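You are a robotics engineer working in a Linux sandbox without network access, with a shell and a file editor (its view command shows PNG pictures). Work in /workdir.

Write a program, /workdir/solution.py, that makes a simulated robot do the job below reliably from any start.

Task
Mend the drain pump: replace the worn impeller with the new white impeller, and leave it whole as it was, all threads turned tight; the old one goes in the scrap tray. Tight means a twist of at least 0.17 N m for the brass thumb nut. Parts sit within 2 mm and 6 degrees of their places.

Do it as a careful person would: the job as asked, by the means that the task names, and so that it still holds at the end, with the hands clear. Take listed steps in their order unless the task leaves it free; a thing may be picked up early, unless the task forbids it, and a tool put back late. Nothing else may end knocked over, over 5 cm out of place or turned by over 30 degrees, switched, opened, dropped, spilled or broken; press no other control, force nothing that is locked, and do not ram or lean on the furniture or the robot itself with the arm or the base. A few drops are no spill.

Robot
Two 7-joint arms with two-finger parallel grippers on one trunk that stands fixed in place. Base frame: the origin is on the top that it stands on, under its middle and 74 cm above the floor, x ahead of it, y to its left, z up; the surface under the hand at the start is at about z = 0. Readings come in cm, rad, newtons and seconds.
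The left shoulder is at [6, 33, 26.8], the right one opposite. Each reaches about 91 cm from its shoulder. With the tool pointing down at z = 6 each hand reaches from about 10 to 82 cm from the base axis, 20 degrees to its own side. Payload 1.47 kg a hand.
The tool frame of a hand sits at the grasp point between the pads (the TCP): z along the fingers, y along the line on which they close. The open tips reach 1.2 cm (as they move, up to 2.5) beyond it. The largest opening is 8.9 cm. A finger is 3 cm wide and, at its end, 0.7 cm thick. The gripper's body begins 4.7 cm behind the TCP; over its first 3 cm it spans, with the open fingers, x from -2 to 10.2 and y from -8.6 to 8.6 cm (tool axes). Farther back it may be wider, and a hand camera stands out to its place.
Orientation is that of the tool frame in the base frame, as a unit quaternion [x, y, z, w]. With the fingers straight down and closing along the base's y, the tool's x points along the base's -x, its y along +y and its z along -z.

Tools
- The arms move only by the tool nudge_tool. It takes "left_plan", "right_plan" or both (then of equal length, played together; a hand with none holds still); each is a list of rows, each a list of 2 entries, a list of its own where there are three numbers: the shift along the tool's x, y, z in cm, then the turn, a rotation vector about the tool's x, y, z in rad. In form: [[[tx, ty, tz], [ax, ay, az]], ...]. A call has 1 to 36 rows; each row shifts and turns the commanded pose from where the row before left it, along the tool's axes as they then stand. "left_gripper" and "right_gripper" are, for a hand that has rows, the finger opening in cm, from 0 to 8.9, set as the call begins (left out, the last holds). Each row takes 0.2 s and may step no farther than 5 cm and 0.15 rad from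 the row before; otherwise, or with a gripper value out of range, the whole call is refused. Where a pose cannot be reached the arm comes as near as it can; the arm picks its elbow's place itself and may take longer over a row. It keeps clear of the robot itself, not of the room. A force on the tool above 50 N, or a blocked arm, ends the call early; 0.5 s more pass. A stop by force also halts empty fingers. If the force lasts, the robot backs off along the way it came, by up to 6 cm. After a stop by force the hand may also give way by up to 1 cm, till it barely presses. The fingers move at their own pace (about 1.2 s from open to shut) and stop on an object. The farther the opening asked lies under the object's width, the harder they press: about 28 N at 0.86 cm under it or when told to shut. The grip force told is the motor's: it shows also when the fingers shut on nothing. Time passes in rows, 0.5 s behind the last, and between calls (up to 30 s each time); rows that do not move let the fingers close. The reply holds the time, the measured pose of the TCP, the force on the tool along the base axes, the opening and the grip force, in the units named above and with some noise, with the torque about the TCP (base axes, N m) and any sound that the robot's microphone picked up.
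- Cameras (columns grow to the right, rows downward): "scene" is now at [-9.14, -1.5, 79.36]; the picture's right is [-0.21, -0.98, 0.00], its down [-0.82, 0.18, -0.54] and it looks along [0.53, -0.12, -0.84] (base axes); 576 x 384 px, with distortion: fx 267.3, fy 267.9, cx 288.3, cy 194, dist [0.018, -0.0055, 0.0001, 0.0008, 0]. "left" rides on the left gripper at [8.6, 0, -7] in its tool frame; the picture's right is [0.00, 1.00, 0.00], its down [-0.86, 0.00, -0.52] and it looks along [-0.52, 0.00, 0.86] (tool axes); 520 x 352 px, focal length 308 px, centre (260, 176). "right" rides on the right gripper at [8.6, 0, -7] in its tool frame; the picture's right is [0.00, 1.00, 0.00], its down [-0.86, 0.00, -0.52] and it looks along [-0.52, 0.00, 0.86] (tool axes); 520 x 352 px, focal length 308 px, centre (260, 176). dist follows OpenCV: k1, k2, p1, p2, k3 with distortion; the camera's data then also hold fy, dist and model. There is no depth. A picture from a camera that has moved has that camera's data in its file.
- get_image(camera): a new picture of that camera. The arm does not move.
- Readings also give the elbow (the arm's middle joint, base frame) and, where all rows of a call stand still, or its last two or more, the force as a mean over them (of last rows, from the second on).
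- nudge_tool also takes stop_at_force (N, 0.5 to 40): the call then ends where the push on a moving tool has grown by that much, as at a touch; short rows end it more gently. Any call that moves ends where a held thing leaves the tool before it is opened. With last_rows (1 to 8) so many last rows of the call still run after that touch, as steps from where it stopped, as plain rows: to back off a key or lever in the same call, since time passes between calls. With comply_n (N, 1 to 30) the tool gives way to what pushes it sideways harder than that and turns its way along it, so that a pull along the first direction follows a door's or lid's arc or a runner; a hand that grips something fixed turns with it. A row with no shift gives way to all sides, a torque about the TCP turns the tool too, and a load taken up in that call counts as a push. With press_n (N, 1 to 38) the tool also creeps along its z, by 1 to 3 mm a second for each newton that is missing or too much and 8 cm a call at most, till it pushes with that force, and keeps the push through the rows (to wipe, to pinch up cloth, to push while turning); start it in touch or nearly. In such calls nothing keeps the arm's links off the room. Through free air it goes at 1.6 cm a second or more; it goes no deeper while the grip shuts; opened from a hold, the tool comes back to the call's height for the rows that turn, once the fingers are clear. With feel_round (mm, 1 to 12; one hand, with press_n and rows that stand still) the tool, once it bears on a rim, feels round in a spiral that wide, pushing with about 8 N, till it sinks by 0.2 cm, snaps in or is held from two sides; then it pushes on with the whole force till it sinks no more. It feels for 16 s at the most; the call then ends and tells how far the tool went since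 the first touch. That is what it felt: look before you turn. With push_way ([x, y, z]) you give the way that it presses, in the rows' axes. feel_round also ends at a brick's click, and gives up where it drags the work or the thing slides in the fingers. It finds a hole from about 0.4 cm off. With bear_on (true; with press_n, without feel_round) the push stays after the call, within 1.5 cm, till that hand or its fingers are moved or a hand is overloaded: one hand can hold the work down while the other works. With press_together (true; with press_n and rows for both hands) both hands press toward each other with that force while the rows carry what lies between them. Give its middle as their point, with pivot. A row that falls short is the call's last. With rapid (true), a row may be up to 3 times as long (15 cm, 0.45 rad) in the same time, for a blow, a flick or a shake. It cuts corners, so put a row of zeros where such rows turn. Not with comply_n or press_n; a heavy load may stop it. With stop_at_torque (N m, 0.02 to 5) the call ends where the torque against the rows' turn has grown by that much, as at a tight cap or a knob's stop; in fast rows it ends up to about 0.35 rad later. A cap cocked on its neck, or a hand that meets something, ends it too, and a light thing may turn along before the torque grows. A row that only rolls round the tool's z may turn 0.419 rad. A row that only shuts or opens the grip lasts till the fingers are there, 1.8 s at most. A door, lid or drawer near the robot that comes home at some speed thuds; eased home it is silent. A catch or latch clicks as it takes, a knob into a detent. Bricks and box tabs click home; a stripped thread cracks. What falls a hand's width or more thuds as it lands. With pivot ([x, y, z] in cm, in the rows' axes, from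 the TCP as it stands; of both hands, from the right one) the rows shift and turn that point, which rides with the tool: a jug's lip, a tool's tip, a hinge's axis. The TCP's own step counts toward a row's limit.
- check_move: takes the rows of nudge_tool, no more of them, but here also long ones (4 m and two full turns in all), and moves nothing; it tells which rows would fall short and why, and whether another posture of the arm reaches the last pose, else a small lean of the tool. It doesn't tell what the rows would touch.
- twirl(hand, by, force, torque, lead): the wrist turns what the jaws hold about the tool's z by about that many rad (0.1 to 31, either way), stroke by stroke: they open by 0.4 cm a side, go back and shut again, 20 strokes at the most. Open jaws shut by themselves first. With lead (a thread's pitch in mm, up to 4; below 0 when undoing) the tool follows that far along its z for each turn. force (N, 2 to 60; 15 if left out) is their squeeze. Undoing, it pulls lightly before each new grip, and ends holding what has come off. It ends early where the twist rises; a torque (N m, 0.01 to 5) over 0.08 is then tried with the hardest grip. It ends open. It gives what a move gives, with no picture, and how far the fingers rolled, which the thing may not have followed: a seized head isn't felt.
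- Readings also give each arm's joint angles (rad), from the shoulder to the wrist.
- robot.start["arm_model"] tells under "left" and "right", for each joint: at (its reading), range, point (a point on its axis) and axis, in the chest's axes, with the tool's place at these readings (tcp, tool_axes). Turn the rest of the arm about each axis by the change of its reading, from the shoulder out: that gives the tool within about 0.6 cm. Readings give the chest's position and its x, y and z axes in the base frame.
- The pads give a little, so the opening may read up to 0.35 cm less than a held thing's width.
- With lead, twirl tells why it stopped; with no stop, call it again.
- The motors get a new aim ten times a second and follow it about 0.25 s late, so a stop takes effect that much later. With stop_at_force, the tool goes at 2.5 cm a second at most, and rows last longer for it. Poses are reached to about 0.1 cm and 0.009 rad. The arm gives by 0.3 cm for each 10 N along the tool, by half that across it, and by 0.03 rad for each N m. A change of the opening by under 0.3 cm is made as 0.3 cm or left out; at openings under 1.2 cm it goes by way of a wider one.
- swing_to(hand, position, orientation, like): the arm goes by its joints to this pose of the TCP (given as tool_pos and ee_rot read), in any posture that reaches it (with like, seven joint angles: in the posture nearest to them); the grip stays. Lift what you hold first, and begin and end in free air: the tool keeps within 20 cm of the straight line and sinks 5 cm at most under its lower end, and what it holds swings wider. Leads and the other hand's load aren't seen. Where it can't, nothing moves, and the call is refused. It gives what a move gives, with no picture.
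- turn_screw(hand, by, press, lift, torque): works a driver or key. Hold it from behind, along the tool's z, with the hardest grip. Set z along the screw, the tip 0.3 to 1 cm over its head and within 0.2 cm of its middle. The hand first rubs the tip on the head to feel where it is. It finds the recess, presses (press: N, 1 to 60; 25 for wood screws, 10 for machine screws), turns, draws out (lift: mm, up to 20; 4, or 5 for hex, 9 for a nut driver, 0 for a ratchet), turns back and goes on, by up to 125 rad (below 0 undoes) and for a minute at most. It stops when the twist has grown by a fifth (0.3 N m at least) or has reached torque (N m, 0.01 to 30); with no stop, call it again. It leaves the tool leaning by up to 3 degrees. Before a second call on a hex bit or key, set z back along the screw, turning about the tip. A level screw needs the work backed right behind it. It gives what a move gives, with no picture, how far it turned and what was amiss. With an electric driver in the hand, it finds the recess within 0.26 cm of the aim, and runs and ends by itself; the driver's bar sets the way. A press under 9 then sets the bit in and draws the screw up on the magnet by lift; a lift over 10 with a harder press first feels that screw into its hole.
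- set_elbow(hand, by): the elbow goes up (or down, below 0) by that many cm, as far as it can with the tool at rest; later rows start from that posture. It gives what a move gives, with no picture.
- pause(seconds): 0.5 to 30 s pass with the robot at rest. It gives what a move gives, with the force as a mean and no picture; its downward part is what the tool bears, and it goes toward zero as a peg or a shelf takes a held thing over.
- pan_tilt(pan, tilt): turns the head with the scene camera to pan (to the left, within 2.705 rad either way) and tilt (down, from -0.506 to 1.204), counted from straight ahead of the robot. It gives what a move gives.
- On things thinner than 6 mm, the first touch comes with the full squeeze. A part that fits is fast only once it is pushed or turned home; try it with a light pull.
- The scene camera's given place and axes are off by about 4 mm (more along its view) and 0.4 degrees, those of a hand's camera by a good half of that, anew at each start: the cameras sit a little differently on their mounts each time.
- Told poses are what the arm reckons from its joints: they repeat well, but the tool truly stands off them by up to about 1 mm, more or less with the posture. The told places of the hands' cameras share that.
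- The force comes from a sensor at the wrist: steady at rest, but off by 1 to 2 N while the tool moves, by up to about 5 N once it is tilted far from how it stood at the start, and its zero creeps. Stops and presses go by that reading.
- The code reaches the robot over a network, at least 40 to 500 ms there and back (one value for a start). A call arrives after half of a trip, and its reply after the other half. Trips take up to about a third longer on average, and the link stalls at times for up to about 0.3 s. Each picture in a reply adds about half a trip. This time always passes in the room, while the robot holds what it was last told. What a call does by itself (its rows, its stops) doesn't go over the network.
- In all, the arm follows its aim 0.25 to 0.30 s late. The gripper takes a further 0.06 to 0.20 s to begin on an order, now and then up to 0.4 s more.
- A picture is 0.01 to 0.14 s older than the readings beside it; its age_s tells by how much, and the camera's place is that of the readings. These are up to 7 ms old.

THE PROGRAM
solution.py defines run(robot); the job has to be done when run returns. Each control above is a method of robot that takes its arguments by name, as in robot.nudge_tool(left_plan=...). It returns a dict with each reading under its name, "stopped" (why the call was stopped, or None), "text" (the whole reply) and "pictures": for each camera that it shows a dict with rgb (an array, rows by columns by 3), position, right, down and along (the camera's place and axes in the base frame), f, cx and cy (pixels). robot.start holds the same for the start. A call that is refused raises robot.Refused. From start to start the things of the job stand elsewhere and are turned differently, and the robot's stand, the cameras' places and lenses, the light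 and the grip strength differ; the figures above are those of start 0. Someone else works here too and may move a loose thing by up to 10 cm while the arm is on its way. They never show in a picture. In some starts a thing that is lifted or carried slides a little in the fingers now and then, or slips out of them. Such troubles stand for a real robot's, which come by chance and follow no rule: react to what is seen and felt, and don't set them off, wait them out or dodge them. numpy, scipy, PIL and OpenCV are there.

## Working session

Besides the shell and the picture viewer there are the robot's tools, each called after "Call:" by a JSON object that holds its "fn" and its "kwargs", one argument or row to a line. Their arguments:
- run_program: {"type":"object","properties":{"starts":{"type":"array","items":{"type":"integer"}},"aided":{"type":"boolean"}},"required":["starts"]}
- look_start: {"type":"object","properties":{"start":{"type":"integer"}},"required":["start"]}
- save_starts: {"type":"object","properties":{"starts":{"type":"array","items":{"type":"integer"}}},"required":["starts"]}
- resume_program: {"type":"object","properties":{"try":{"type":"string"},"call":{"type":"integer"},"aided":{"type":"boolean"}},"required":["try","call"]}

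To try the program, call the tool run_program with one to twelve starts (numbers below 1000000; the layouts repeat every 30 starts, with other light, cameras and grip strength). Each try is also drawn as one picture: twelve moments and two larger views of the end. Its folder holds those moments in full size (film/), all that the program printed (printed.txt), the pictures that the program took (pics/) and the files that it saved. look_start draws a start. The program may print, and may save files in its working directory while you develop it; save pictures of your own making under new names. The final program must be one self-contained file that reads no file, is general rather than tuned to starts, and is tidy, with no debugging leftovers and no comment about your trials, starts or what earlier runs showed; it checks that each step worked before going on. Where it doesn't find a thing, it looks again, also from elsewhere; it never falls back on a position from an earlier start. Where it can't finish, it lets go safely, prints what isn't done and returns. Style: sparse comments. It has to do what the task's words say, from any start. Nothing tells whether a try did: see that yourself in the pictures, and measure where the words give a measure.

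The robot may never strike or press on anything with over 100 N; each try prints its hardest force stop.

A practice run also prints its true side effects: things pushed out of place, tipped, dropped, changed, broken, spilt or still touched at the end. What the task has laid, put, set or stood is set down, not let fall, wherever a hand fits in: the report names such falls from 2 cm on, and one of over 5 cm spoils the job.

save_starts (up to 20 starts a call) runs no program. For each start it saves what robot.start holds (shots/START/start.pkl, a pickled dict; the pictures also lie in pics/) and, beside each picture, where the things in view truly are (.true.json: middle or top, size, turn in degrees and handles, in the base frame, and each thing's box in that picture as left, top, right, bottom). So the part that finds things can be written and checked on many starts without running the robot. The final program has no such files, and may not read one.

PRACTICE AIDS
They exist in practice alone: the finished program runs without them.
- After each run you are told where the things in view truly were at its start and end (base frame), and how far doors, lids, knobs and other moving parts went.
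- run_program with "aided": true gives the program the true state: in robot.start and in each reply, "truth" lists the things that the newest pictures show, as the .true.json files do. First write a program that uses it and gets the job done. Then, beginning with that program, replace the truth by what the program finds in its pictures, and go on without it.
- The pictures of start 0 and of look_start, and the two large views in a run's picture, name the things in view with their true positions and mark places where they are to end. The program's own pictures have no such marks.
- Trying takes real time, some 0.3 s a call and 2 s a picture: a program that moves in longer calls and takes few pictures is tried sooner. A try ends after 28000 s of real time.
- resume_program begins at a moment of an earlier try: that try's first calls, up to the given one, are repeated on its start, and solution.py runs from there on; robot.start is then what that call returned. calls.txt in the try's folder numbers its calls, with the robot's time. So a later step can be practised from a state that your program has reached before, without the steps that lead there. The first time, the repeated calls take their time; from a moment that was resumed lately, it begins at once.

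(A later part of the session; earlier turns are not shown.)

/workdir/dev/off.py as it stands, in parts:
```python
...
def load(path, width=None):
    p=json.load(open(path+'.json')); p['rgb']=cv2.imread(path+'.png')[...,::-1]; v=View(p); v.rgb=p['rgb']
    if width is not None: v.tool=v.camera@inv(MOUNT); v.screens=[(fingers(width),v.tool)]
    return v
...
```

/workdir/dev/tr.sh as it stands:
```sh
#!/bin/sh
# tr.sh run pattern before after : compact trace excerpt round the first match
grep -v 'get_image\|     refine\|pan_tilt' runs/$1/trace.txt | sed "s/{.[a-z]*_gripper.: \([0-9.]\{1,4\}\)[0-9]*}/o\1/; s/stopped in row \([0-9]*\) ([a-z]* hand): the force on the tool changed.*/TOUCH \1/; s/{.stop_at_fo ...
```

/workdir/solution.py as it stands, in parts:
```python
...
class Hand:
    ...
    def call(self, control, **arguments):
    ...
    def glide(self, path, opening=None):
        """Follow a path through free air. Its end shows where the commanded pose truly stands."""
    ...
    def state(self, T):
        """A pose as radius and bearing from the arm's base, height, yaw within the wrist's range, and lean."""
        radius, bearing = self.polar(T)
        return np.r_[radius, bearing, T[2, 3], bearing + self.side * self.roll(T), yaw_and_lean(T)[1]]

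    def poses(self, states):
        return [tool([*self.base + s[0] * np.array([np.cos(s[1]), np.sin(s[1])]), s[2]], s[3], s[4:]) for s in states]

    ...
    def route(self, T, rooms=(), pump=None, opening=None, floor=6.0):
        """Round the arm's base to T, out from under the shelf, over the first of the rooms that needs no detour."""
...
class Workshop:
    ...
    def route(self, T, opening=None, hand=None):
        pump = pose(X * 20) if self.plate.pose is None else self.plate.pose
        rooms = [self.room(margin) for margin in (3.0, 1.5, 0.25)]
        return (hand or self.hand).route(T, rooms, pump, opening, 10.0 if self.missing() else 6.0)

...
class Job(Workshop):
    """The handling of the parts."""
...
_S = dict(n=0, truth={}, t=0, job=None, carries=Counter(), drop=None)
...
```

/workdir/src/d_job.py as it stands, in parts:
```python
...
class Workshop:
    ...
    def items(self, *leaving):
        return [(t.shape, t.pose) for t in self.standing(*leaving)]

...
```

```bash
cd /workdir; W=210 dev/tr.sh 034_start17 '== drag' 0 62 | grep -v 'clues\|^==\|Trying'; echo; W=260 dev/tr.sh 035_start19 'did not get' 8 12 | grep -v 'clues\|^==\|Trying'
```

```text
#25 set_e l n0 {'by': 20} t315 p[47.98,-6.55,15.5] y-0.16 l[0.0,0.0] F[0.5,-0.4,0.0] w7.0 g0.0 j[0.5,0.4,0.3,1.7,-0.2,1.0,-2.4] left hand out of reach,approached as far as the arm can: row 1
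#26 l n12 o0.0 t318 p[44.77,2.3,7.96] y-0.39 l[0.75,-0.5] F[0.4,0.0,0.0] w0.0 g22.7 j[-0.8,0.9,1.1,2.6,-0.5,-0.2,-3.1] 
#27 l n16 f4 t322 p[45.71,-2.46,4.16] y-0.40 l[0.75,-0.5] F[0.3,-0.2,0.0] w0.0 g22.7 j[-0.5,1.0,0.9,2.4,-0.7,-0.3,-2.8] 
#28 l n30 {'press_n': 4,'push_way': [np.float64(0.4349897017792754),np.float64(0.652484552668913),np.float64(0.6205222541331017)]} t329 p[43.72,9.22,3.98] y-0.39 l[0.75,-0.5] F[1.2,-1.0,3.8] w0.0 g22.8 j[-1.1,1
#29 l n7 f15 t332 p[42.67,13.91,7.62] y-0.40 l[0.75,-0.5] F[0.3,-0.2,-0.2] w0.0 g23.1 j[-1.4,1.2,1.2,2.6,-1.1,0.3,-2.9] 
!! choose_grip: there was no room to grip the first thumb nut [([42.9,7.7,0.8],71.0,180,[0.0,1.5]),([36.8,-10.4,13.5],-90.0,0,[12.8,14.3])]
#30 l n1 o1.2 t333 p[42.67,13.91,7.6] y-0.40 l[0.75,-0.5] F[0.4,-0.2,-0.1] w1.19 g0.0 j[-1.4,1.2,1.2,2.6,-1.1,0.3,-2.9] 
#31 l n7 f15 t336 p[41.77,18.61,11.26] y-0.39 l[0.75,-0.5] F[0.4,-0.2,-0.8] w1.19 g0.1 j[-1.7,1.4,1.4,2.7,-1.1,0.6,-2.9] 
#32 l n36 o7.0 t344 p[42.91,10.78,21.81] y3.42 l[0.17,-0.11] F[0.7,-0.3,-0.3] w7.03 g0.1 j[-1.2,-0.3,1.7,2.0,0.2,1.3,0.6] 
#33 l n10 o7.0 t346 p[42.93,8.44,24.88] y4.51 l[0.01,-0.0] F[0.5,-0.2,0.1] w7.03 g0.1 j[-1.0,-0.6,1.3,2.1,0.6,1.3,1.5] 
#35 set_e l n0 {'by': 20} t348 p[42.95,8.46,24.83] y4.51 l[0.01,-0.0] F[0.4,-0.2,0.0] w7.03 g0.0 j[-0.0,-0.1,0.6,2.1,0.1,1.2,1.9] left hand out of reach,approached as far as the arm can: row 1
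#36 l n12 o7.0 t352 p[42.91,8.36,25.0] y3.01 l[0.01,0.0] F[0.6,-0.4,-0.1] w7.03 g0.1 j[0.1,-0.1,0.5,2.1,0.0,1.2,0.4] 
#38 l n12 o7.0 t355 p[42.87,8.38,24.93] y1.51 l[0.0,0.0] F[0.7,-0.3,0.1] w7.03 g0.0 j[0.2,-0.1,0.4,2.1,0.1,1.1,-1.1] 
#40 l n12 o7.0 t358 p[42.89,8.39,24.93] y0.01 l[0.0,0.0] F[0.6,-0.2,0.1] w7.03 g0.1 j[0.3,-0.1,0.3,2.1,0.0,1.2,-2.6] 
#42 l n2 o7.0 t360 p[42.99,7.98,17.98] y0.01 l[-0.0,0.0] F[0.8,-0.2,0.3] w7.03 g0.1 j[0.3,-0.0,0.3,2.2,0.0,1.0,-2.5] 
#44 l n15 o7.0 t363 p[42.98,8.02,14.03] y1.51 l[-0.0,-0.0] F[0.7,-0.3,-0.1] w7.03 g0.1 j[0.3,0.0,0.3,2.3,-0.0,0.8,-1.0] 
#46 l n15 o7.0 t367 p[42.95,7.95,17.93] y3.01 l[-0.0,-0.0] F[0.5,-0.2,0.1] w7.03 g0.0 j[0.2,-0.0,0.4,2.2,0.0,1.0,0.5] 
#48 l n15 o7.0 t371 p[42.94,7.94,12.7] y4.51 l[-0.0,0.0] F[0.5,-0.3,0.0] w7.03 g0.2 j[0.2,0.1,0.4,2.3,-0.0,0.8,2.0] 
   identify first thumb nut True [42.95,7.77,1.44] yaw 113.3 tilt 180.0 False [([42.9,7.7,0.8],71.0,180,[0.0,1.5]),([36.8,-10.4,13.5],-90.0,0,[12.8,14.3])] cpu 1.4
   grip left [42.56,8.67,2.93] [1.98,-0.0,0.9,0.0] 2.5 cpu 0.4
#51 l n28 o3.7 t380 p[40.73,13.01,6.62] y1.98 l[-0.0,0.9] F[0.6,-0.1,0.0] w3.73 g0.0 j[-2.3,-0.7,2.3,2.6,-1.1,-1.4,0.2] 
   recognised first thumb nut [42.9,7.77,1.44] yaw 113.3 tilt 180.0 [([42.9,7.7,0.8],71.0,180,[0.0,1.5]),([36.8,-10.4,13.5],-90.0,0,[12.8,14.3])]
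#53 l n2  t381 p[41.55,10.77,4.73] y1.98 l[-0.0,0.9] F[0.5,-0.1,-0.1] w3.73 g0.2 j[-2.3,-0.8,2.4,2.6,-1.0,-1.4,0.2] 
#54 l n8 f6 t383 p[42.42,8.67,2.94] y1.98 l[-0.0,0.9] F[0.3,-0.1,-0.1] w3.73 g0.1 j[-2.3,-0.9,2.4,2.5,-1.0,-1.4,0.3] 
   recognised first thumb nut [42.87,7.74,1.44] yaw 113.3 tilt 180.0 [([42.9,7.7,0.8],71.0,180,[0.0,1.5]),([36.8,-10.4,13.5],-90.0,0,[12.8,14.3])]
#56 l n1 o0.0 t385 p[42.43,8.68,2.96] y1.98 l[-0.0,0.9] F[0.2,-0.3,0.5] w2.44 g27.6 j[-2.3,-0.9,2.4,2.5,-1.0,-1.4,0.3] 
#57 l n5 f40 t387 p[42.44,8.72,6.97] y1.98 l[-0.0,0.9] F[0.6,-0.1,-0.6] w2.44 g27.6 j[-2.3,-0.7,2.4,2.6,-1.1,-1.3,0.3] 
   held True [-0.47,0.01,1.68] [2.88,-0.005,1.25] [42.84,7.77,5.56] yaw 113.3 tilt 175.4 [([42.9,7.8,4.8],71.0,180,[4.0,5.5]),([36.8,-10.4,13.5],-90.0,0,[12.8,14.3])]
#60 l n24  t392 p[37.98,12.48,9.7] y0.88 l[0.0,-0.0] F[0.7,-0.3,0.0] w0.0 g21.3 j[-1.7,-0.7,1.9,2.0,-2.4,-1.0,0.7] stopped in row 18 (left hand): the held thing left the tool; the commanded pose is now the meas
!! park: the first thumb nut slipped out of the fingers [([42.1,18.6,0.8],-7.0,180,[0.0,1.5]),([36.8,-10.4,13.5],-90.0,0,[12.8,14.3])]
#61 l n1 o1.2 t394 p[37.96,12.44,9.69] y0.88 l[-0.0,-0.0] F[0.5,-0.3,0.1] w1.19 g0.1 j[-1.7,-0.7,1.9,2.0,-2.4,-1.0,0.7] 
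#62 l n7 f15 t397 p[37.92,12.48,15.7] y0.88 l[0.0,-0.0] F[0.5,-0.3,0.1] w1.19 g0.0 j[-1.6,-0.6,1.8,2.0,-2.4,-1.1,0.8] 
#63 set_e l n0 {'by': 20} t398 p[37.96,12.43,15.75] y0.88 l[0.0,-0.0] F[0.4,-0.5,-0.1] w1.19 g0.0 j[-2.1,-0.3,2.6,1.9,-3.0,-1.0,1.3] left hand out of reach,approached as far as the arm can: row 1
#64 l n7 o7.0 t401 p[37.95,12.52,24.95] y0.03 l[0.0,0.0] F[0.8,-0.3,-0.1] w7.03 g0.1 j[-1.9,-0.3,2.3,1.7,-2.9,-1.2,0.4] 
#66 l n12 o7.0 t404 p[37.97,12.5,24.91] y1.53 l[0.0,-0.0] F[0.8,-0.3,0.0] w7.03 g0.1 j[-1.7,-0.3,2.1,1.8,-2.8,-1.2,1.8] 
#68 set_e l n0 {'by': 20} t405 p[37.99,12.5,24.92] y1.53 l[0.0,-0.0] F[0.7,-0.2,0.1] w7.03 g0.0 j[-1.9,-0.3,2.4,1.7,-3.0,-1.2,1.9] left hand out of reach,approached as far as the arm can: row 1
#69 l n12 o7.0 t408 p[37.99,12.53,25.07] y3.03 l[0.0,0.0] F[0.6,-0.2,-0.1] w7.03 g0.0 j[-1.5,-0.7,1.6,1.8,-2.5,-1.4,2.9] 
#71 set_e l n0 {'by': 20} t410 p[37.97,12.45,25.03] y3.03 l[-0.0,-0.0] F[0.5,-0.3,0.0] w7.03 g0.1 j[-1.5,-0.6,1.7,1.8,-2.6,-1.3,3.0] left hand out of reach,approached as far as the arm can: row 1
#72 l n12 o7.0 t411 p[37.96,12.62,25.01] y3.46 l[-0.0,0.0] F[0.6,-0.2,-0.1] w7.03 g0.0 j[-1.6,-1.1,1.3,1.9,-2.1,-1.7,3.1] left hand out of reach,approached as far as the arm can: row 4 (row 4: joint 6,7 at its 
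!! find: the left arm did not get to its goal [([42.1,18.6,0.8],-7.0,180,[0.0,1.5]),([36.8,-10.4,13.5],-90.0,0,[12.8,14.3])]
#73 set_e l n0 {'by': 20} t412 p[37.94,12.62,25.02] y3.46 l[-0.0,0.0] F[0.6,-0.3,-0.1] w7.03 g0.2 j[-1.6,-1.0,1.3,1.9,-2.1,-1.7,3.1] left hand out of reach,approached as far as the arm can: row 1
#74 l n9 o7.0 t413 p[37.95,12.63,24.92] y3.47 l[-0.0,0.0] F[0.5,-0.5,0.1] w7.03 g0.0 j[-1.6,-1.1,1.3,1.9,-2.1,-1.7,3.1] left hand out of reach,approached as far as the arm can: row 1 (row 1: joint 6,7 at its en
!! find: the left arm did not get to its goal [([42.1,18.6,0.8],-7.0,180,[0.0,1.5]),([36.8,-10.4,13.5],-90.0,0,[12.8,14.3])]
#75 set_e l n0 {'by': 20} t414 p[37.95,12.63,24.93] y3.47 l[-0.0,0.0] F[0.6,-0.4,0.1] w7.03 g0.1 j[-1.6,-1.1,1.3,1.9,-2.1,-1.7,3.1] left hand out of reach,approached as far as the arm can: row 1
#76 l n9 o7.0 t415 p[37.96,12.74,24.92] y3.47 l[-0.0,0.0] F[0.6,-0.4,0.2] w7.03 g0.1 j[-1.6,-1.0,1.3,1.9,-2.1,-1.6,3.1] left hand out of reach,approached as far as the arm can: row 1 (row 1: joint 6,7 at its en
!! find: the left arm did not get to its goal [([42.1,18.6,0.8],-7.0,180,[0.0,1.5]),([36.8,-10.4,13.5],-90.0,0,[12.8,14.3])]
#77 set_e l n0 {'by': 20} t416 p[37.96,12.73,24.92] y3.47 l[-0.0,0.0] F[0.6,-0.5,0.2] w7.03 g0.0 j[-1.6,-1.0,1.3,1.9,-2.1,-1.6,3.1] left hand out of reach,approached as far as the arm can: row 1
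#78 l n9 o7.0 t417 p[37.86,12.83,24.9] y3.48 l[-0.0,0.0] F[0.6,-0.3,0.3] w7.03 g0.0 j[-1.6,-1.1,1.3,1.9,-2.1,-1.6,3.1] left hand out of reach,approached as far as the arm can: row 1 (row 1: joint 6,7 at its end

!! set_down: the first thumb nut may not stand upright yet [([56.7,-29.5,1.2],-74.0,90,[-0.3,2.7]),([31.8,-15.4,13.5],-90.0,0,[12.8,14.3])]
#88 r n7 f15 t477 p[46.2,-33.82,8.55] y3.82 l[-0.33,1.04] F[-0.3,0.2,0.7] w3.56 g0.1 j[-2.8,-0.8,2.4,2.8,-0.7,-1.7,-0.1] 
#89 r n26 o7.0 t483 p[56.85,-29.76,25.04] y-0.53 l[0.01,-0.0] F[-0.4,0.0,-0.4] w6.96 g0.2 j[-2.7,-0.9,2.0,1.0,-2.3,-1.6,0.2] 
#91 set_e r n0 {'by': 20} t486 p[56.83,-29.8,25.09] y-0.54 l[0.0,-0.0] F[-0.4,0.3,0.4] w6.96 g0.1 j[-2.8,-0.8,2.4,0.9,-2.6,-1.5,0.3] right hand out of reach,approached as far as the arm can: row 1
#92 r n36 o7.0 t492 p[56.89,-29.7,25.08] y3.08 l[-0.0,-0.0] F[-0.3,0.4,0.1] w6.96 g0.2 j[-3.0,-0.8,3.0,0.9,-3.0,-1.5,-3.1] right hand out of reach,approached as far as the arm can: row 29 (row 29: joint 1,3,5,7 at its end (1 is at the shoulder); short by 0.1 c
#93 r n1 o7.0 t493 p[56.86,-29.54,25.06] y3.09 l[-0.0,-0.01] F[-0.3,0.2,0.1] w6.96 g0.0 j[-3.0,-0.8,3.0,0.9,-3.0,-1.5,-3.1] right hand out of reach,approached as far as the arm can: row 1 (row 1: joint 1,3,5,7 at its end (1 is at the shoulder); short by 0.1 cm
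!! find: the right arm did not get to its goal [([56.7,-29.5,1.2],-74.0,90,[-0.3,2.7]),([31.8,-15.4,13.5],-90.0,0,[12.8,14.3])]
#94 r n15 o7.0 t497 p[56.82,-29.86,25.05] y1.24 l[-0.0,-0.0] F[-0.6,0.4,-0.1] w6.96 g0.1 j[-2.7,-0.9,2.2,1.0,-2.5,-1.6,-1.5] 
#96 set_e r n0 {'by': 20} t499 p[56.81,-29.86,25.09] y1.24 l[0.0,-0.0] F[-0.5,0.2,0.0] w6.96 g0.0 j[-2.8,-0.8,2.4,0.9,-2.6,-1.5,-1.5] right hand out of reach,approached as far as the arm can: row 1
#97 r n12 o7.0 t502 p[56.9,-29.8,24.94] y2.75 l[0.0,0.0] F[-0.5,0.3,0.2] w6.96 g0.2 j[-2.8,-0.8,2.5,0.9,-2.7,-1.5,-2.9] 
#99 set_e r n0 {'by': 20} t504 p[56.9,-29.78,24.98] y2.75 l[0.0,0.0] F[-0.4,0.2,0.0] w6.96 g0.0 j[-3.0,-0.8,2.9,0.9,-3.0,-1.5,-2.8] right hand out of reach,approached as far as the arm can: row 1
#100 r n12 o7.0 t506 p[56.9,-29.57,24.92] y3.09 l[0.0,0.0] F[-0.5,0.3,0.1] w6.96 g0.0 j[-3.0,-0.8,3.0,0.9,-3.0,-1.5,-3.1] right hand out of reach,approached as far as the arm can: row 4 (row 4: joint 1,3,5,7 at its end (1 is at the shoulder); short by 0.1 cm a
!! find: the right arm did not get to its goal [([56.7,-29.5,1.2],-74.0,90,[-0.3,2.7]),([31.8,-15.4,13.5],-90.0,0,[12.8,14.3])]
#101 r n16 o7.0 t511 p[56.88,-29.81,25.09] y1.24 l[-0.0,0.0] F[-0.5,0.2,0.1] w6.96 g0.0 j[-2.7,-0.9,2.2,0.9,-2.5,-1.6,-1.5] 
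#103 set_e r n0 {'by': 20} t512 p[56.89,-29.82,25.12] y1.24 l[-0.0,0.0] F[-0.3,0.5,0.0] w6.96 g0.1 j[-2.8,-0.8,2.4,0.9,-2.6,-1.6,-1.5] right hand out of reach,approached as far as the arm can: row 1
```

```bash
cd /workdir; wc -l runs/034_start17/calls.txt runs/035_start19/calls.txt; sed -n '104,108p' runs/034_start17/calls.txt; sed -n '133,136p' runs/035_start19/calls.txt; python - <<'EOF'
import pickle,numpy as np
s=pickle.load(open('/workdir/shots/2/start.pkl','rb'))
for h in ('left','right'):
    m=s['arm_model'][h]
    print(h,{k:v for k,v in m.items() if k!='joints'} if isinstance(m,dict) else m)
    if isinstance(m,dict) and 'joints' in m:
        for j in m['joints']: print('  ',j)
EOF
grep -h ' p\[22.0[0-9], 64\| p\[2[12].[0-9]*, -6[34]' runs/030_start3*/trace.txt | cut -c1-170 | head -6
```

```text
 165 runs/034_start17/calls.txt
 181 runs/035_start19/calls.txt
 346 total
104 396.7 s nudge_tool
105 398.3 s set_elbow
106 400.6 s nudge_tool
107 400.7 s get_image
108 403.9 s nudge_tool
133 477.2 s nudge_tool
134 483.4 s nudge_tool
135 483.7 s get_image
136 485.5 s set_elbow
left {'at': [0.62553, -0.14573, 0.08378, 1.9539, 0.01222, 1.33378, -2.43508], 'range': [[-3.05433, 3.05433], [-2.02458, 2.05949], [-3.05433, 3.05433], [-0.05236, 3.15905], [-3.05433, 3.05433], [-1.65806, 3.10669], [-3.05433, 3.05433]], 'point': [[6.0, 33.0, 0.0], [6.0, 33.0, 0.0], [2.55, 35.49, 28.99], [6.49, 32.1, 29.75], [33.16, 9.27, 29.21], [33.16, 9.27, 29.21], [38.94, 4.35, 19.5]], 'axis': [[0.0, 0.0, -1.0], [0.5855, 0.8107, 0.0], [0.1177, -0.085, -0.9894], [0.6506, 0.7594, 0.0121], [-0.7399, 0.6301, 0.2357], [0.6484, 0.7613, 0.0003], [0.0005, -0.0008, 1.0]], 'slides': [False, False, False, False, False, False, False], 'tcp': [38.93, 4.36, 4.52], 'tool_axes': [[-1.0, -0.001, 0.0005], [-0.001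, 1.0, 0.0008], [-0.0005, 0.0008, -1.0]]}
right {'at': [1.31947, -0.82222, -0.67387, 2.0642, -0.48485, 1.7551, -2.41571], 'range': [[-3.05433, 3.05433], [-2.02458, 2.05949], [-3.05433, 3.05433], [-0.05236, 3.15905], [-3.05433, 3.05433], [-1.65806, 3.10669], [-3.05433, 3.05433]], 'point': [[6.0, -33.0, 0.0], [6.0, -33.0, 0.0], [0.66, -53.79, 19.95], [4.53, -51.9, 22.95], [31.17, -33.05, 35.93], [31.17, -33.05, 35.93], [36.85, -28.03, 26.22]], 'axis': [[0.0, 0.0, 1.0], [-0.9686, 0.2486, 0.0], [-0.1821, -0.7096, 0.6806], [-0.6513, 0.6057, 0.4572], [0.7351, 0.6531, 0.1819], [-0.664, 0.7477, -0.0012], [-0.0002, -0.0018, -1.0]], 'slides': [False, False, False, False, False, False, False], 'tcp': [36.84, -28.05, 11.24], 'tool_axes': [[-1.0, -0.0003, 0.0002], [-0.0003, 1.0, -0.0018], [-0.0002, -0.0018, -1.0]]}
#3 nudge r n21  t12 p[22.0, -64.06, 37.94] y4.08 l[-0.0, 0.0] F[-0.1, -0.2, -0.5] w8.88 g0.1 j[-0.4, -0.5, -0.5, 2.0, -0.3, 1.6, -1.8] 
#14 nudge r n20  t37 p[22.07, -64.01, 37.96] y4.08 l[0.0, 0.0] F[-0.4, 0.0, 0.2] w7.0 g0.1 j[0.3, -0.8, -0.8, 2.0, -0.6, 1.8, -1.4] 
#17 set_e r n0 {'by': 20} t40 p[22.09, -63.96, 37.97] y4.08 l[0.0, 0.0] F[0.1, -0.3, -0.2] w7.0 g0.0 j[-0.6, -0.5, -0.4, 2.0, -0.1, 1.6, -1.9] right hand out of reach, ap
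#445 nudge r n19  t1619 p[22.29, -64.1, 37.99] y4.09 l[-0.0, 0.0] F[0.8, 1.1, 0.1] w3.64 g0.1 j[-0.2, -0.5, -0.6, 2.0, -0.3, 1.6, -1.7] 
#2 nudge r n19  t9 p[21.95, -64.05, 38.1] y4.08 l[-0.0, 0.0] F[-0.1, 0.0, 0.4] w8.88 g0.1 j[0.1, -0.7, -0.8, 2.0, -0.5, 1.7, -1.6] 
#5 set_e r n0 {'by': 20} t12 p[22.03, -63.97, 38.04] y4.08 l[-0.0, 0.0] F[0.0, -0.3, 0.3] w8.88 g0.1 j[-0.6, -0.5, -0.3, 2.0, -0.1, 1.6, -1.9] right hand out of reach, ap
```

```bash
cd /workdir; cp solution.py /tmp/resume_solution.py; cat >> solution.py <<'EOF'
def _run(robot):
    robot.start = dict(robot.start, pictures={c: robot.get_image(camera=c)['pictures'][c] for c in ('left', 'right')})
    job = Job(robot); _S['job'] = job
    hand = min(job.hands, key=lambda h: h.joints[5])
    s = hand.state(hand.aim); s[0] = min(s[0], 42); s[2] = 38; s[4:] = 0
    hand.glide(hand.route(hand.poses([s])[0]))
    for roll in (hand.roll(hand.aim), np.pi):
        s[3] = s[1] + hand.side * roll
        T = hand.poses([s])[0]
        try:
            hand.call('swing_to', hand=hand.name, position=T[:3, 3].tolist(), orientation=Rotation.from_matrix(T[:3, :3]).as_quat().tolist(), like=[-hand.side * s[1], -0.3, 0, 2.0, 0, 1.5, roll - np.pi])
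        except robot.Refused as e: print('Stopped refused', e)
        print('Stopped', hand.joints)
EOF
```

```text
(no output)
```

Call:
{"fn": "resume_program", "kwargs": {
  "try": "034_start17",
  "call": 107,
  "aided": true
}}

```text
start 17: the program ran to its end; ended at 413 s after 5 calls; force stops 0; side effects: none; picture: runs/036_start17/film.png
truly, at the start (base frame, cm): white impeller middle [26.7, 4.6, 1.2], turned -110.0 degrees; pump housing middle [35.3, -5.0, 9.4], turned -90.0 degrees; inlet lid middle [36.8, -5.0, 13.6], turned -90.0 degrees; brass thumb nut middle [36.8, 0.4, 13.5], turned -90.0 degrees; brass thumb nut middle [36.8, -10.4, 13.5], turned -90.0 degrees; scrap tray inside top [32.0, -29.3, 0.3], turned -109.0 degrees; scrap tray middle [32.0, -29.3, 1.4], turned -109.0 degrees; leaflet middle [57.9, -10.6, 13.3], turned -97.0 degrees
truly, at the end (base frame, cm): white impeller middle [26.7, 4.6, 1.2], turned -110.0 degrees; pump housing middle [35.3, -5.0, 9.4], turned -90.0 degrees; inlet lid middle [36.8, -5.0, 13.6], turned -90.0 degrees; brass thumb nut middle [33.5, 13.0, 0.8], turned -74.0 degrees; brass thumb nut middle [36.8, -10.4, 13.5], turned -90.0 degrees; scrap tray inside top [32.0, -29.3, 0.3], turned -109.0 degrees
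Stopped [0.939, -0.503, -0.159, 2.068, -0.077, 1.573, -2.789]
Stopped [0.709, -0.496, 0.005, 2.07, 0.0, 1.569, 0.002]
cpu 0
```

Call:
{"fn": "resume_program", "kwargs": {
  "try": "035_start19",
  "call": 135,
  "aided": true
}}

```text
start 19: the program ran to its end; ended at 488 s after 5 calls; force stops 0; side effects: none; picture: runs/037_start19/film.png
truly, at the start (base frame, cm): white impeller middle [22.8, 12.8, 1.2], turned 178.0 degrees; pump housing middle [30.3, -10.0, 9.4], turned -90.0 degrees; inlet lid middle [31.8, -10.0, 13.6], turned -90.0 degrees; brass thumb nut middle [31.8, -4.6, 13.5], turned -90.0 degrees; brass thumb nut middle [31.8, -15.4, 13.5], turned -90.0 degrees; worn impeller middle [31.8, -10.0, 8.0], turned -90.0 degrees; scrap tray inside top [33.8, -47.1, 0.3], turned -91.0 degrees; leaflet middle [49.6, 0.9, 13.3], turned -80.0 degrees; scrap tray middle [33.8, -47.1, 1.4], turned -91.0 degrees
truly, at the end (base frame, cm): 
Stopped [-1.035, -0.417, -0.04, 2.011, -0.019, 1.546, -2.016]
Stopped [-1.11, -0.415, 0.014, 2.009, 0.003, 1.55, -0.003]
cpu 0
```

```bash
cd /workdir; cat runs/036*/trace.txt runs/037*/trace.txt | cut -c1-520
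```

```text
#1 get_image {'camera': 'left'}
#2 get_image {'camera': 'right'}
#3 nudge l n4  t403 p[30.53, 11.74, 37.95] y-0.45 l[-0.0, 0.0] F[0.8, -0.2, 0.2] w7.0 g0.0 j[-1.1, -0.3, 1.4, 1.6, -2.8, -1.6, -0.1] 
#4 swing l n0 {'position': [30.59, 11.670000000000002, 38.0], 'orientation': [0.22126276873889497, 0.9752142262959448, 0.0, 0.0], 'like': [np.float64(0.7145240412042794), -0.3, 0, 2.0, 0, 1.5, np.float64(-2.873286899636871)]} t409 p[30.58, 11.68, 38.01] y-0.45 l[0.0, 0.0] F[0.7, -0.4, 0.3] w7.0 g0.2 j[0.9, -0.5, -0.2, 2.1, -0.1, 1.6, -2.8] 
Stopped [0.939, -0.503, -0.159, 2.068, -0.077, 1.573, -2.789]
#5 swing l n0 {'position': [30.59, 11.670000000000002, 38.0], 'orientation': [0.9368578340782777, -0.3497104498383746, 0.0, 0.0], 'like': [np.float64(0.7145240412042794), -0.3, 0, 2.0, 0, 1.5, 0.0]} t413 p[30.61, 11.75, 38.03] y2.43 l[0.0, -0.0] F[0.4, -0.4, 0.2] w7.0 g0.0 j[0.7, -0.5, 0.0, 2.1, 0.0, 1.6, 0.0] 
Stopped [0.709, -0.496, 0.005, 2.07, 0.0, 1.569, 0.002]
#1 get_image {'camera': 'left'}
#2 get_image {'camera': 'right'}
#3 nudge l n1  t483 p[22.1, 64.02, 38.06] y2.20 l[-0.0, -0.0] F[-0.3, -0.3, -0.2] w7.0 g0.1 j[-0.6, -0.5, -0.4, 2.0, -0.2, 1.6, -1.9] the right wrist leant on something, up to 5 N | stops so far: 1
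#4 swing l n0 {'position': [22.099999999999998, 64.04, 38.0], 'orientation': [0.8906565595242325, -0.45467669060163773, 0.0, 0.0], 'like': [np.float64(-1.0923122521326878), -0.3, 0, 2.0, 0, 1.5, np.float64(-2.036330610697417)]} t485 p[22.15, 64.04, 38.01] y2.20 l[-0.0, -0.0] F[-0.4, -0.4, 0.0] w7.0 g0.0 j[-1.0, -0.4, -0.0, 2.0, -0.0, 1.5, -2.0] stops so far: 1
Stopped [-1.035, -0.417, -0.04, 2.011, -0.019, 1.546, -2.016]
#5 swing l n0 {'position': [22.099999999999998, 64.04, 38.0], 'orientation': [0.8545273627530989, 0.5194063787692963, 0.0, 0.0], 'like': [np.float64(-1.0923122521326878), -0.3, 0, 2.0, 0, 1.5, 0.0]} t488 p[22.11, 64.01, 37.96] y4.24 l[0.0, -0.0] F[-0.5, -0.4, -0.2] w7.0 g0.0 j[-1.1, -0.4, 0.0, 2.0, 0.0, 1.6, -0.0] stops so far: 1
Stopped [-1.11, -0.415, 0.014, 2.009, 0.003, 1.55, -0.003]
```

View /workdir/runs/037_start19/film.png

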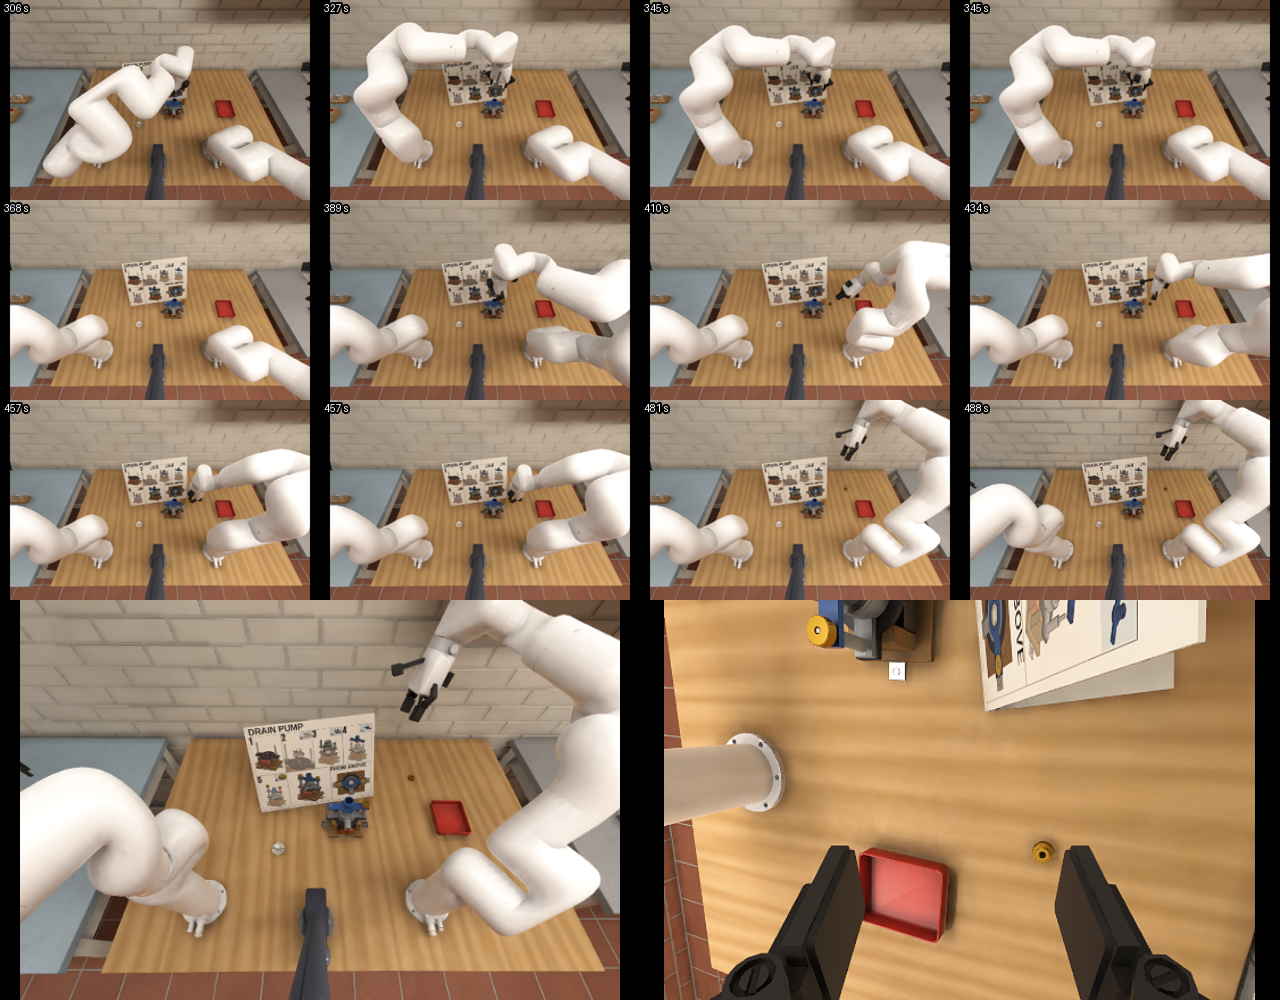

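```bash
cd /workdir; W=230 dev/tr.sh 035_start19 'stand upright' 16 0 | grep -v 'clues\|^==\|Trying'; grep -l 'leant on' runs/0[23]*/trace.txt; grep -h 'leant on' runs/0[23]*/trace.txt | cut -c1-250 | head
```

```text
   recognised first thumb nut [38.44,-23.37,1.44] yaw 159.2 tilt 180.0 [([38.5,-23.4,0.8],-155.0,180,[0.0,1.5]),([31.8,-15.4,13.5],-90.0,0,[12.8,14.3])]
#74 r n2  t449 p[38.87,-23.93,5.74] y2.25 l[-0.0,-0.0] F[-0.2,0.3,0.3] w3.68 g0.0 j[0.1,-0.1,0.2,2.7,0.0,0.5,1.1] 
#75 r n8 f6 t452 p[38.88,-23.88,2.65] y2.25 l[-0.0,-0.0] F[-0.3,0.3,0.0] w3.68 g0.1 j[0.1,0.0,0.2,2.7,-0.0,0.4,1.2] 
   recognised first thumb nut [38.44,-23.33,1.44] yaw 159.2 tilt 180.0 [([38.5,-23.4,0.8],-155.0,180,[0.0,1.5]),([31.8,-15.4,13.5],-90.0,0,[12.8,14.3])]
#77 r n1 o0.0 t454 p[38.9,-23.87,2.68] y2.26 l[-0.0,-0.0] F[-0.1,0.5,0.3] w2.4 g27.7 j[0.1,0.0,0.2,2.7,-0.0,0.4,1.2] 
#78 r n5 f40 t456 p[38.85,-23.84,6.69] y2.26 l[-0.0,-0.0] F[-0.1,0.3,-0.3] w2.4 g28.4 j[0.1,-0.1,0.2,2.7,0.0,0.6,1.1] 
   held True [-0.72,-0.01,1.25] [3.036,0.806,-0.002] [38.4,-23.28,5.45] yaw 159.2 tilt 180.0 [([38.4,-23.3,4.8],-155.0,180,[4.0,5.5]),([31.8,-15.4,13.5],-90.0,0,[12.8,14.3])]
#81 r n23  t464 p[56.03,-29.88,9.98] y3.82 l[-0.33,1.05] F[-0.5,0.0,0.1] w2.4 g27.6 j[-2.6,-0.8,2.3,2.5,-0.6,-1.4,0.2] 
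   held True [-0.79,-0.01,1.2] [-3.033,-0.805,0.024] [56.79,-29.82,8.76] yaw -90.2 tilt 116.0 [([57.4,-29.6,8.5],-67.0,116,[7.0,10.0]),([31.8,-15.4,13.5],-90.0,0,[12.8,14.3])]
#83 r n3  t466 p[56.03,-29.89,4.24] y3.82 l[-0.32,1.03] F[-0.4,-0.1,0.1] w2.4 g27.8 j[-2.6,-1.0,2.4,2.4,-0.5,-1.5,0.2] 
   held True [-0.79,-0.01,1.2] [-3.033,-0.805,0.024] [56.77,-29.84,3.01] yaw -91.2 tilt 117.0 [([57.4,-29.6,2.7],-67.0,117,[1.2,4.2]),([31.8,-15.4,13.5],-90.0,0,[12.8,14.3])]
#85 r n10 f4 t469 p[56.11,-29.86,3.01] y3.82 l[-0.33,1.04] F[-0.4,0.1,1.3] w2.4 g28.1 j[-2.7,-1.1,2.5,2.4,-0.5,-1.5,0.2] TOUCH 9
#86 r n1 o3.59 t471 p[56.11,-29.87,3.03] y3.82 l[-0.33,1.04] F[-0.1,-0.4,1.7] w3.52 g0.1 j[-2.7,-1.1,2.5,2.4,-0.5,-1.5,0.2] 
#87 r n7 f15 t474 p[51.11,-31.8,5.8] y3.82 l[-0.33,1.03] F[-0.5,-0.3,0.3] w3.56 g0.0 j[-2.6,-1.0,2.4,2.6,-0.6,-1.6,0.1] 
!! set_down: the first thumb nut may not stand upright yet [([56.7,-29.5,1.2],-74.0,90,[-0.3,2.7]),([31.8,-15.4,13.5],-90.0,0,[12.8,14.3])]
runs/022_start15/trace.txt
runs/022_start2/trace.txt
runs/022_start4/trace.txt
runs/022_start7/trace.txt
runs/030_start36/trace.txt
runs/037_start19/trace.txt
#55 nudge r n34  t118 p[42.53, -19.77, 33.25] y3.99 l[-0.0, 0.0] F[-0.5, -0.1, 0.2] w3.67 g0.1 j7 -0.494 the right wrist leant on something, up to 13 N | stops so far: 1 | stopped in row 15 (right hand): the arm was blocked; the commanded pose is now
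#38 nudge r n36  t96 p[52.88, -24.51, 40.3] y-0.98 l[-0.01, 0.0] F[0.4, 0.0, 0.3] w6.99 g0.1 j7 -1.99 the right wrist leant on something, up to 37 N | stops so far: 1 | stopped in row 25 (right hand): the arm was blocked; the commanded pose is now th
#25 nudge r n36 {'right_gripper': 7.0} t70 p[52.32, -35.35, 41.98] y-1.06 l[-0.0, -0.0] F[0.0, -0.3, 0.3] w7.0 g0.0 j7 -2.121 the right wrist leant on something, up to 29 N | stops so far: 1 | stopped in row 26 (right hand): the arm was blocked (hand
#26 nudge r n19  t74 p[21.96, -63.88, 37.98] y4.08 l[-0.0, -0.0] F[0.2, -0.4, 0.3] w7.0 g0.1 j7 -1.398 the right wrist leant on something, up to 7 N | stops so far: 1
#288 nudge r n36 {'right_gripper': 7.0} t1000 p[52.13, -35.92, 41.81] y-1.07 l[0.01, 0.0] F[-0.6, 0.0, 0.3] w6.99 g0.1 j7 -2.133 the right wrist leant on something, up to 51 N | hardest press of base, trunk or arm so far: 50 N | stops so far: 1 | sto
#289 nudge r n1 {'right_gripper': 6.99} t1000 p[52.12, -35.9, 41.81] y-1.07 l[0.01, 0.0] F[-0.4, 0.2, 0.4] w6.99 g0.1 j7 -2.135 the right wrist leant on something, up to 20 N | hardest press of base, trunk or arm so far: 50 N | stops so far: 1
#290 nudge r n9 {'stop_at_force': 15} t1001 p[51.88, -35.91, 41.92] y-1.07 l[0.02, 0.01] F[-0.5, -0.2, -0.2] w6.99 g0.1 j7 -2.135 the right wrist leant on something, up to 48 N | hardest press of base, trunk or arm so far: 50 N | stops so far: 2 | st
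#302 nudge r n36 {'right_gripper': 7.0} t1030 p[52.15, -35.84, 41.93] y-1.08 l[0.01, 0.0] F[-0.4, 0.1, 0.5] w6.99 g0.1 j7 -1.934 the right wrist leant on something, up to 23 N | hardest press of base, trunk or arm so far: 50 N | stops so far: 3, the 
#303 nudge r n1 {'right_gripper': 6.99} t1031 p[52.17, -35.82, 41.93] y-1.08 l[0.01, 0.0] F[-0.6, 0.0, 0.3] w6.99 g0.1 j7 -1.934 the right wrist leant on something, up to 19 N | hardest press of base, trunk or arm so far: 50 N | stops so far: 3, the 
#304 nudge r n9 {'stop_at_force': 15} t1032 p[51.76, -35.83, 42.04] y-1.08 l[0.02, 0.01] F[-0.5, -0.3, 0.3] w6.99 g0.0 j7 -1.936 the right wrist leant on something, up to 56 N | hardest press of base, trunk or arm so far: 55 N | stops so far: 4, the 
```

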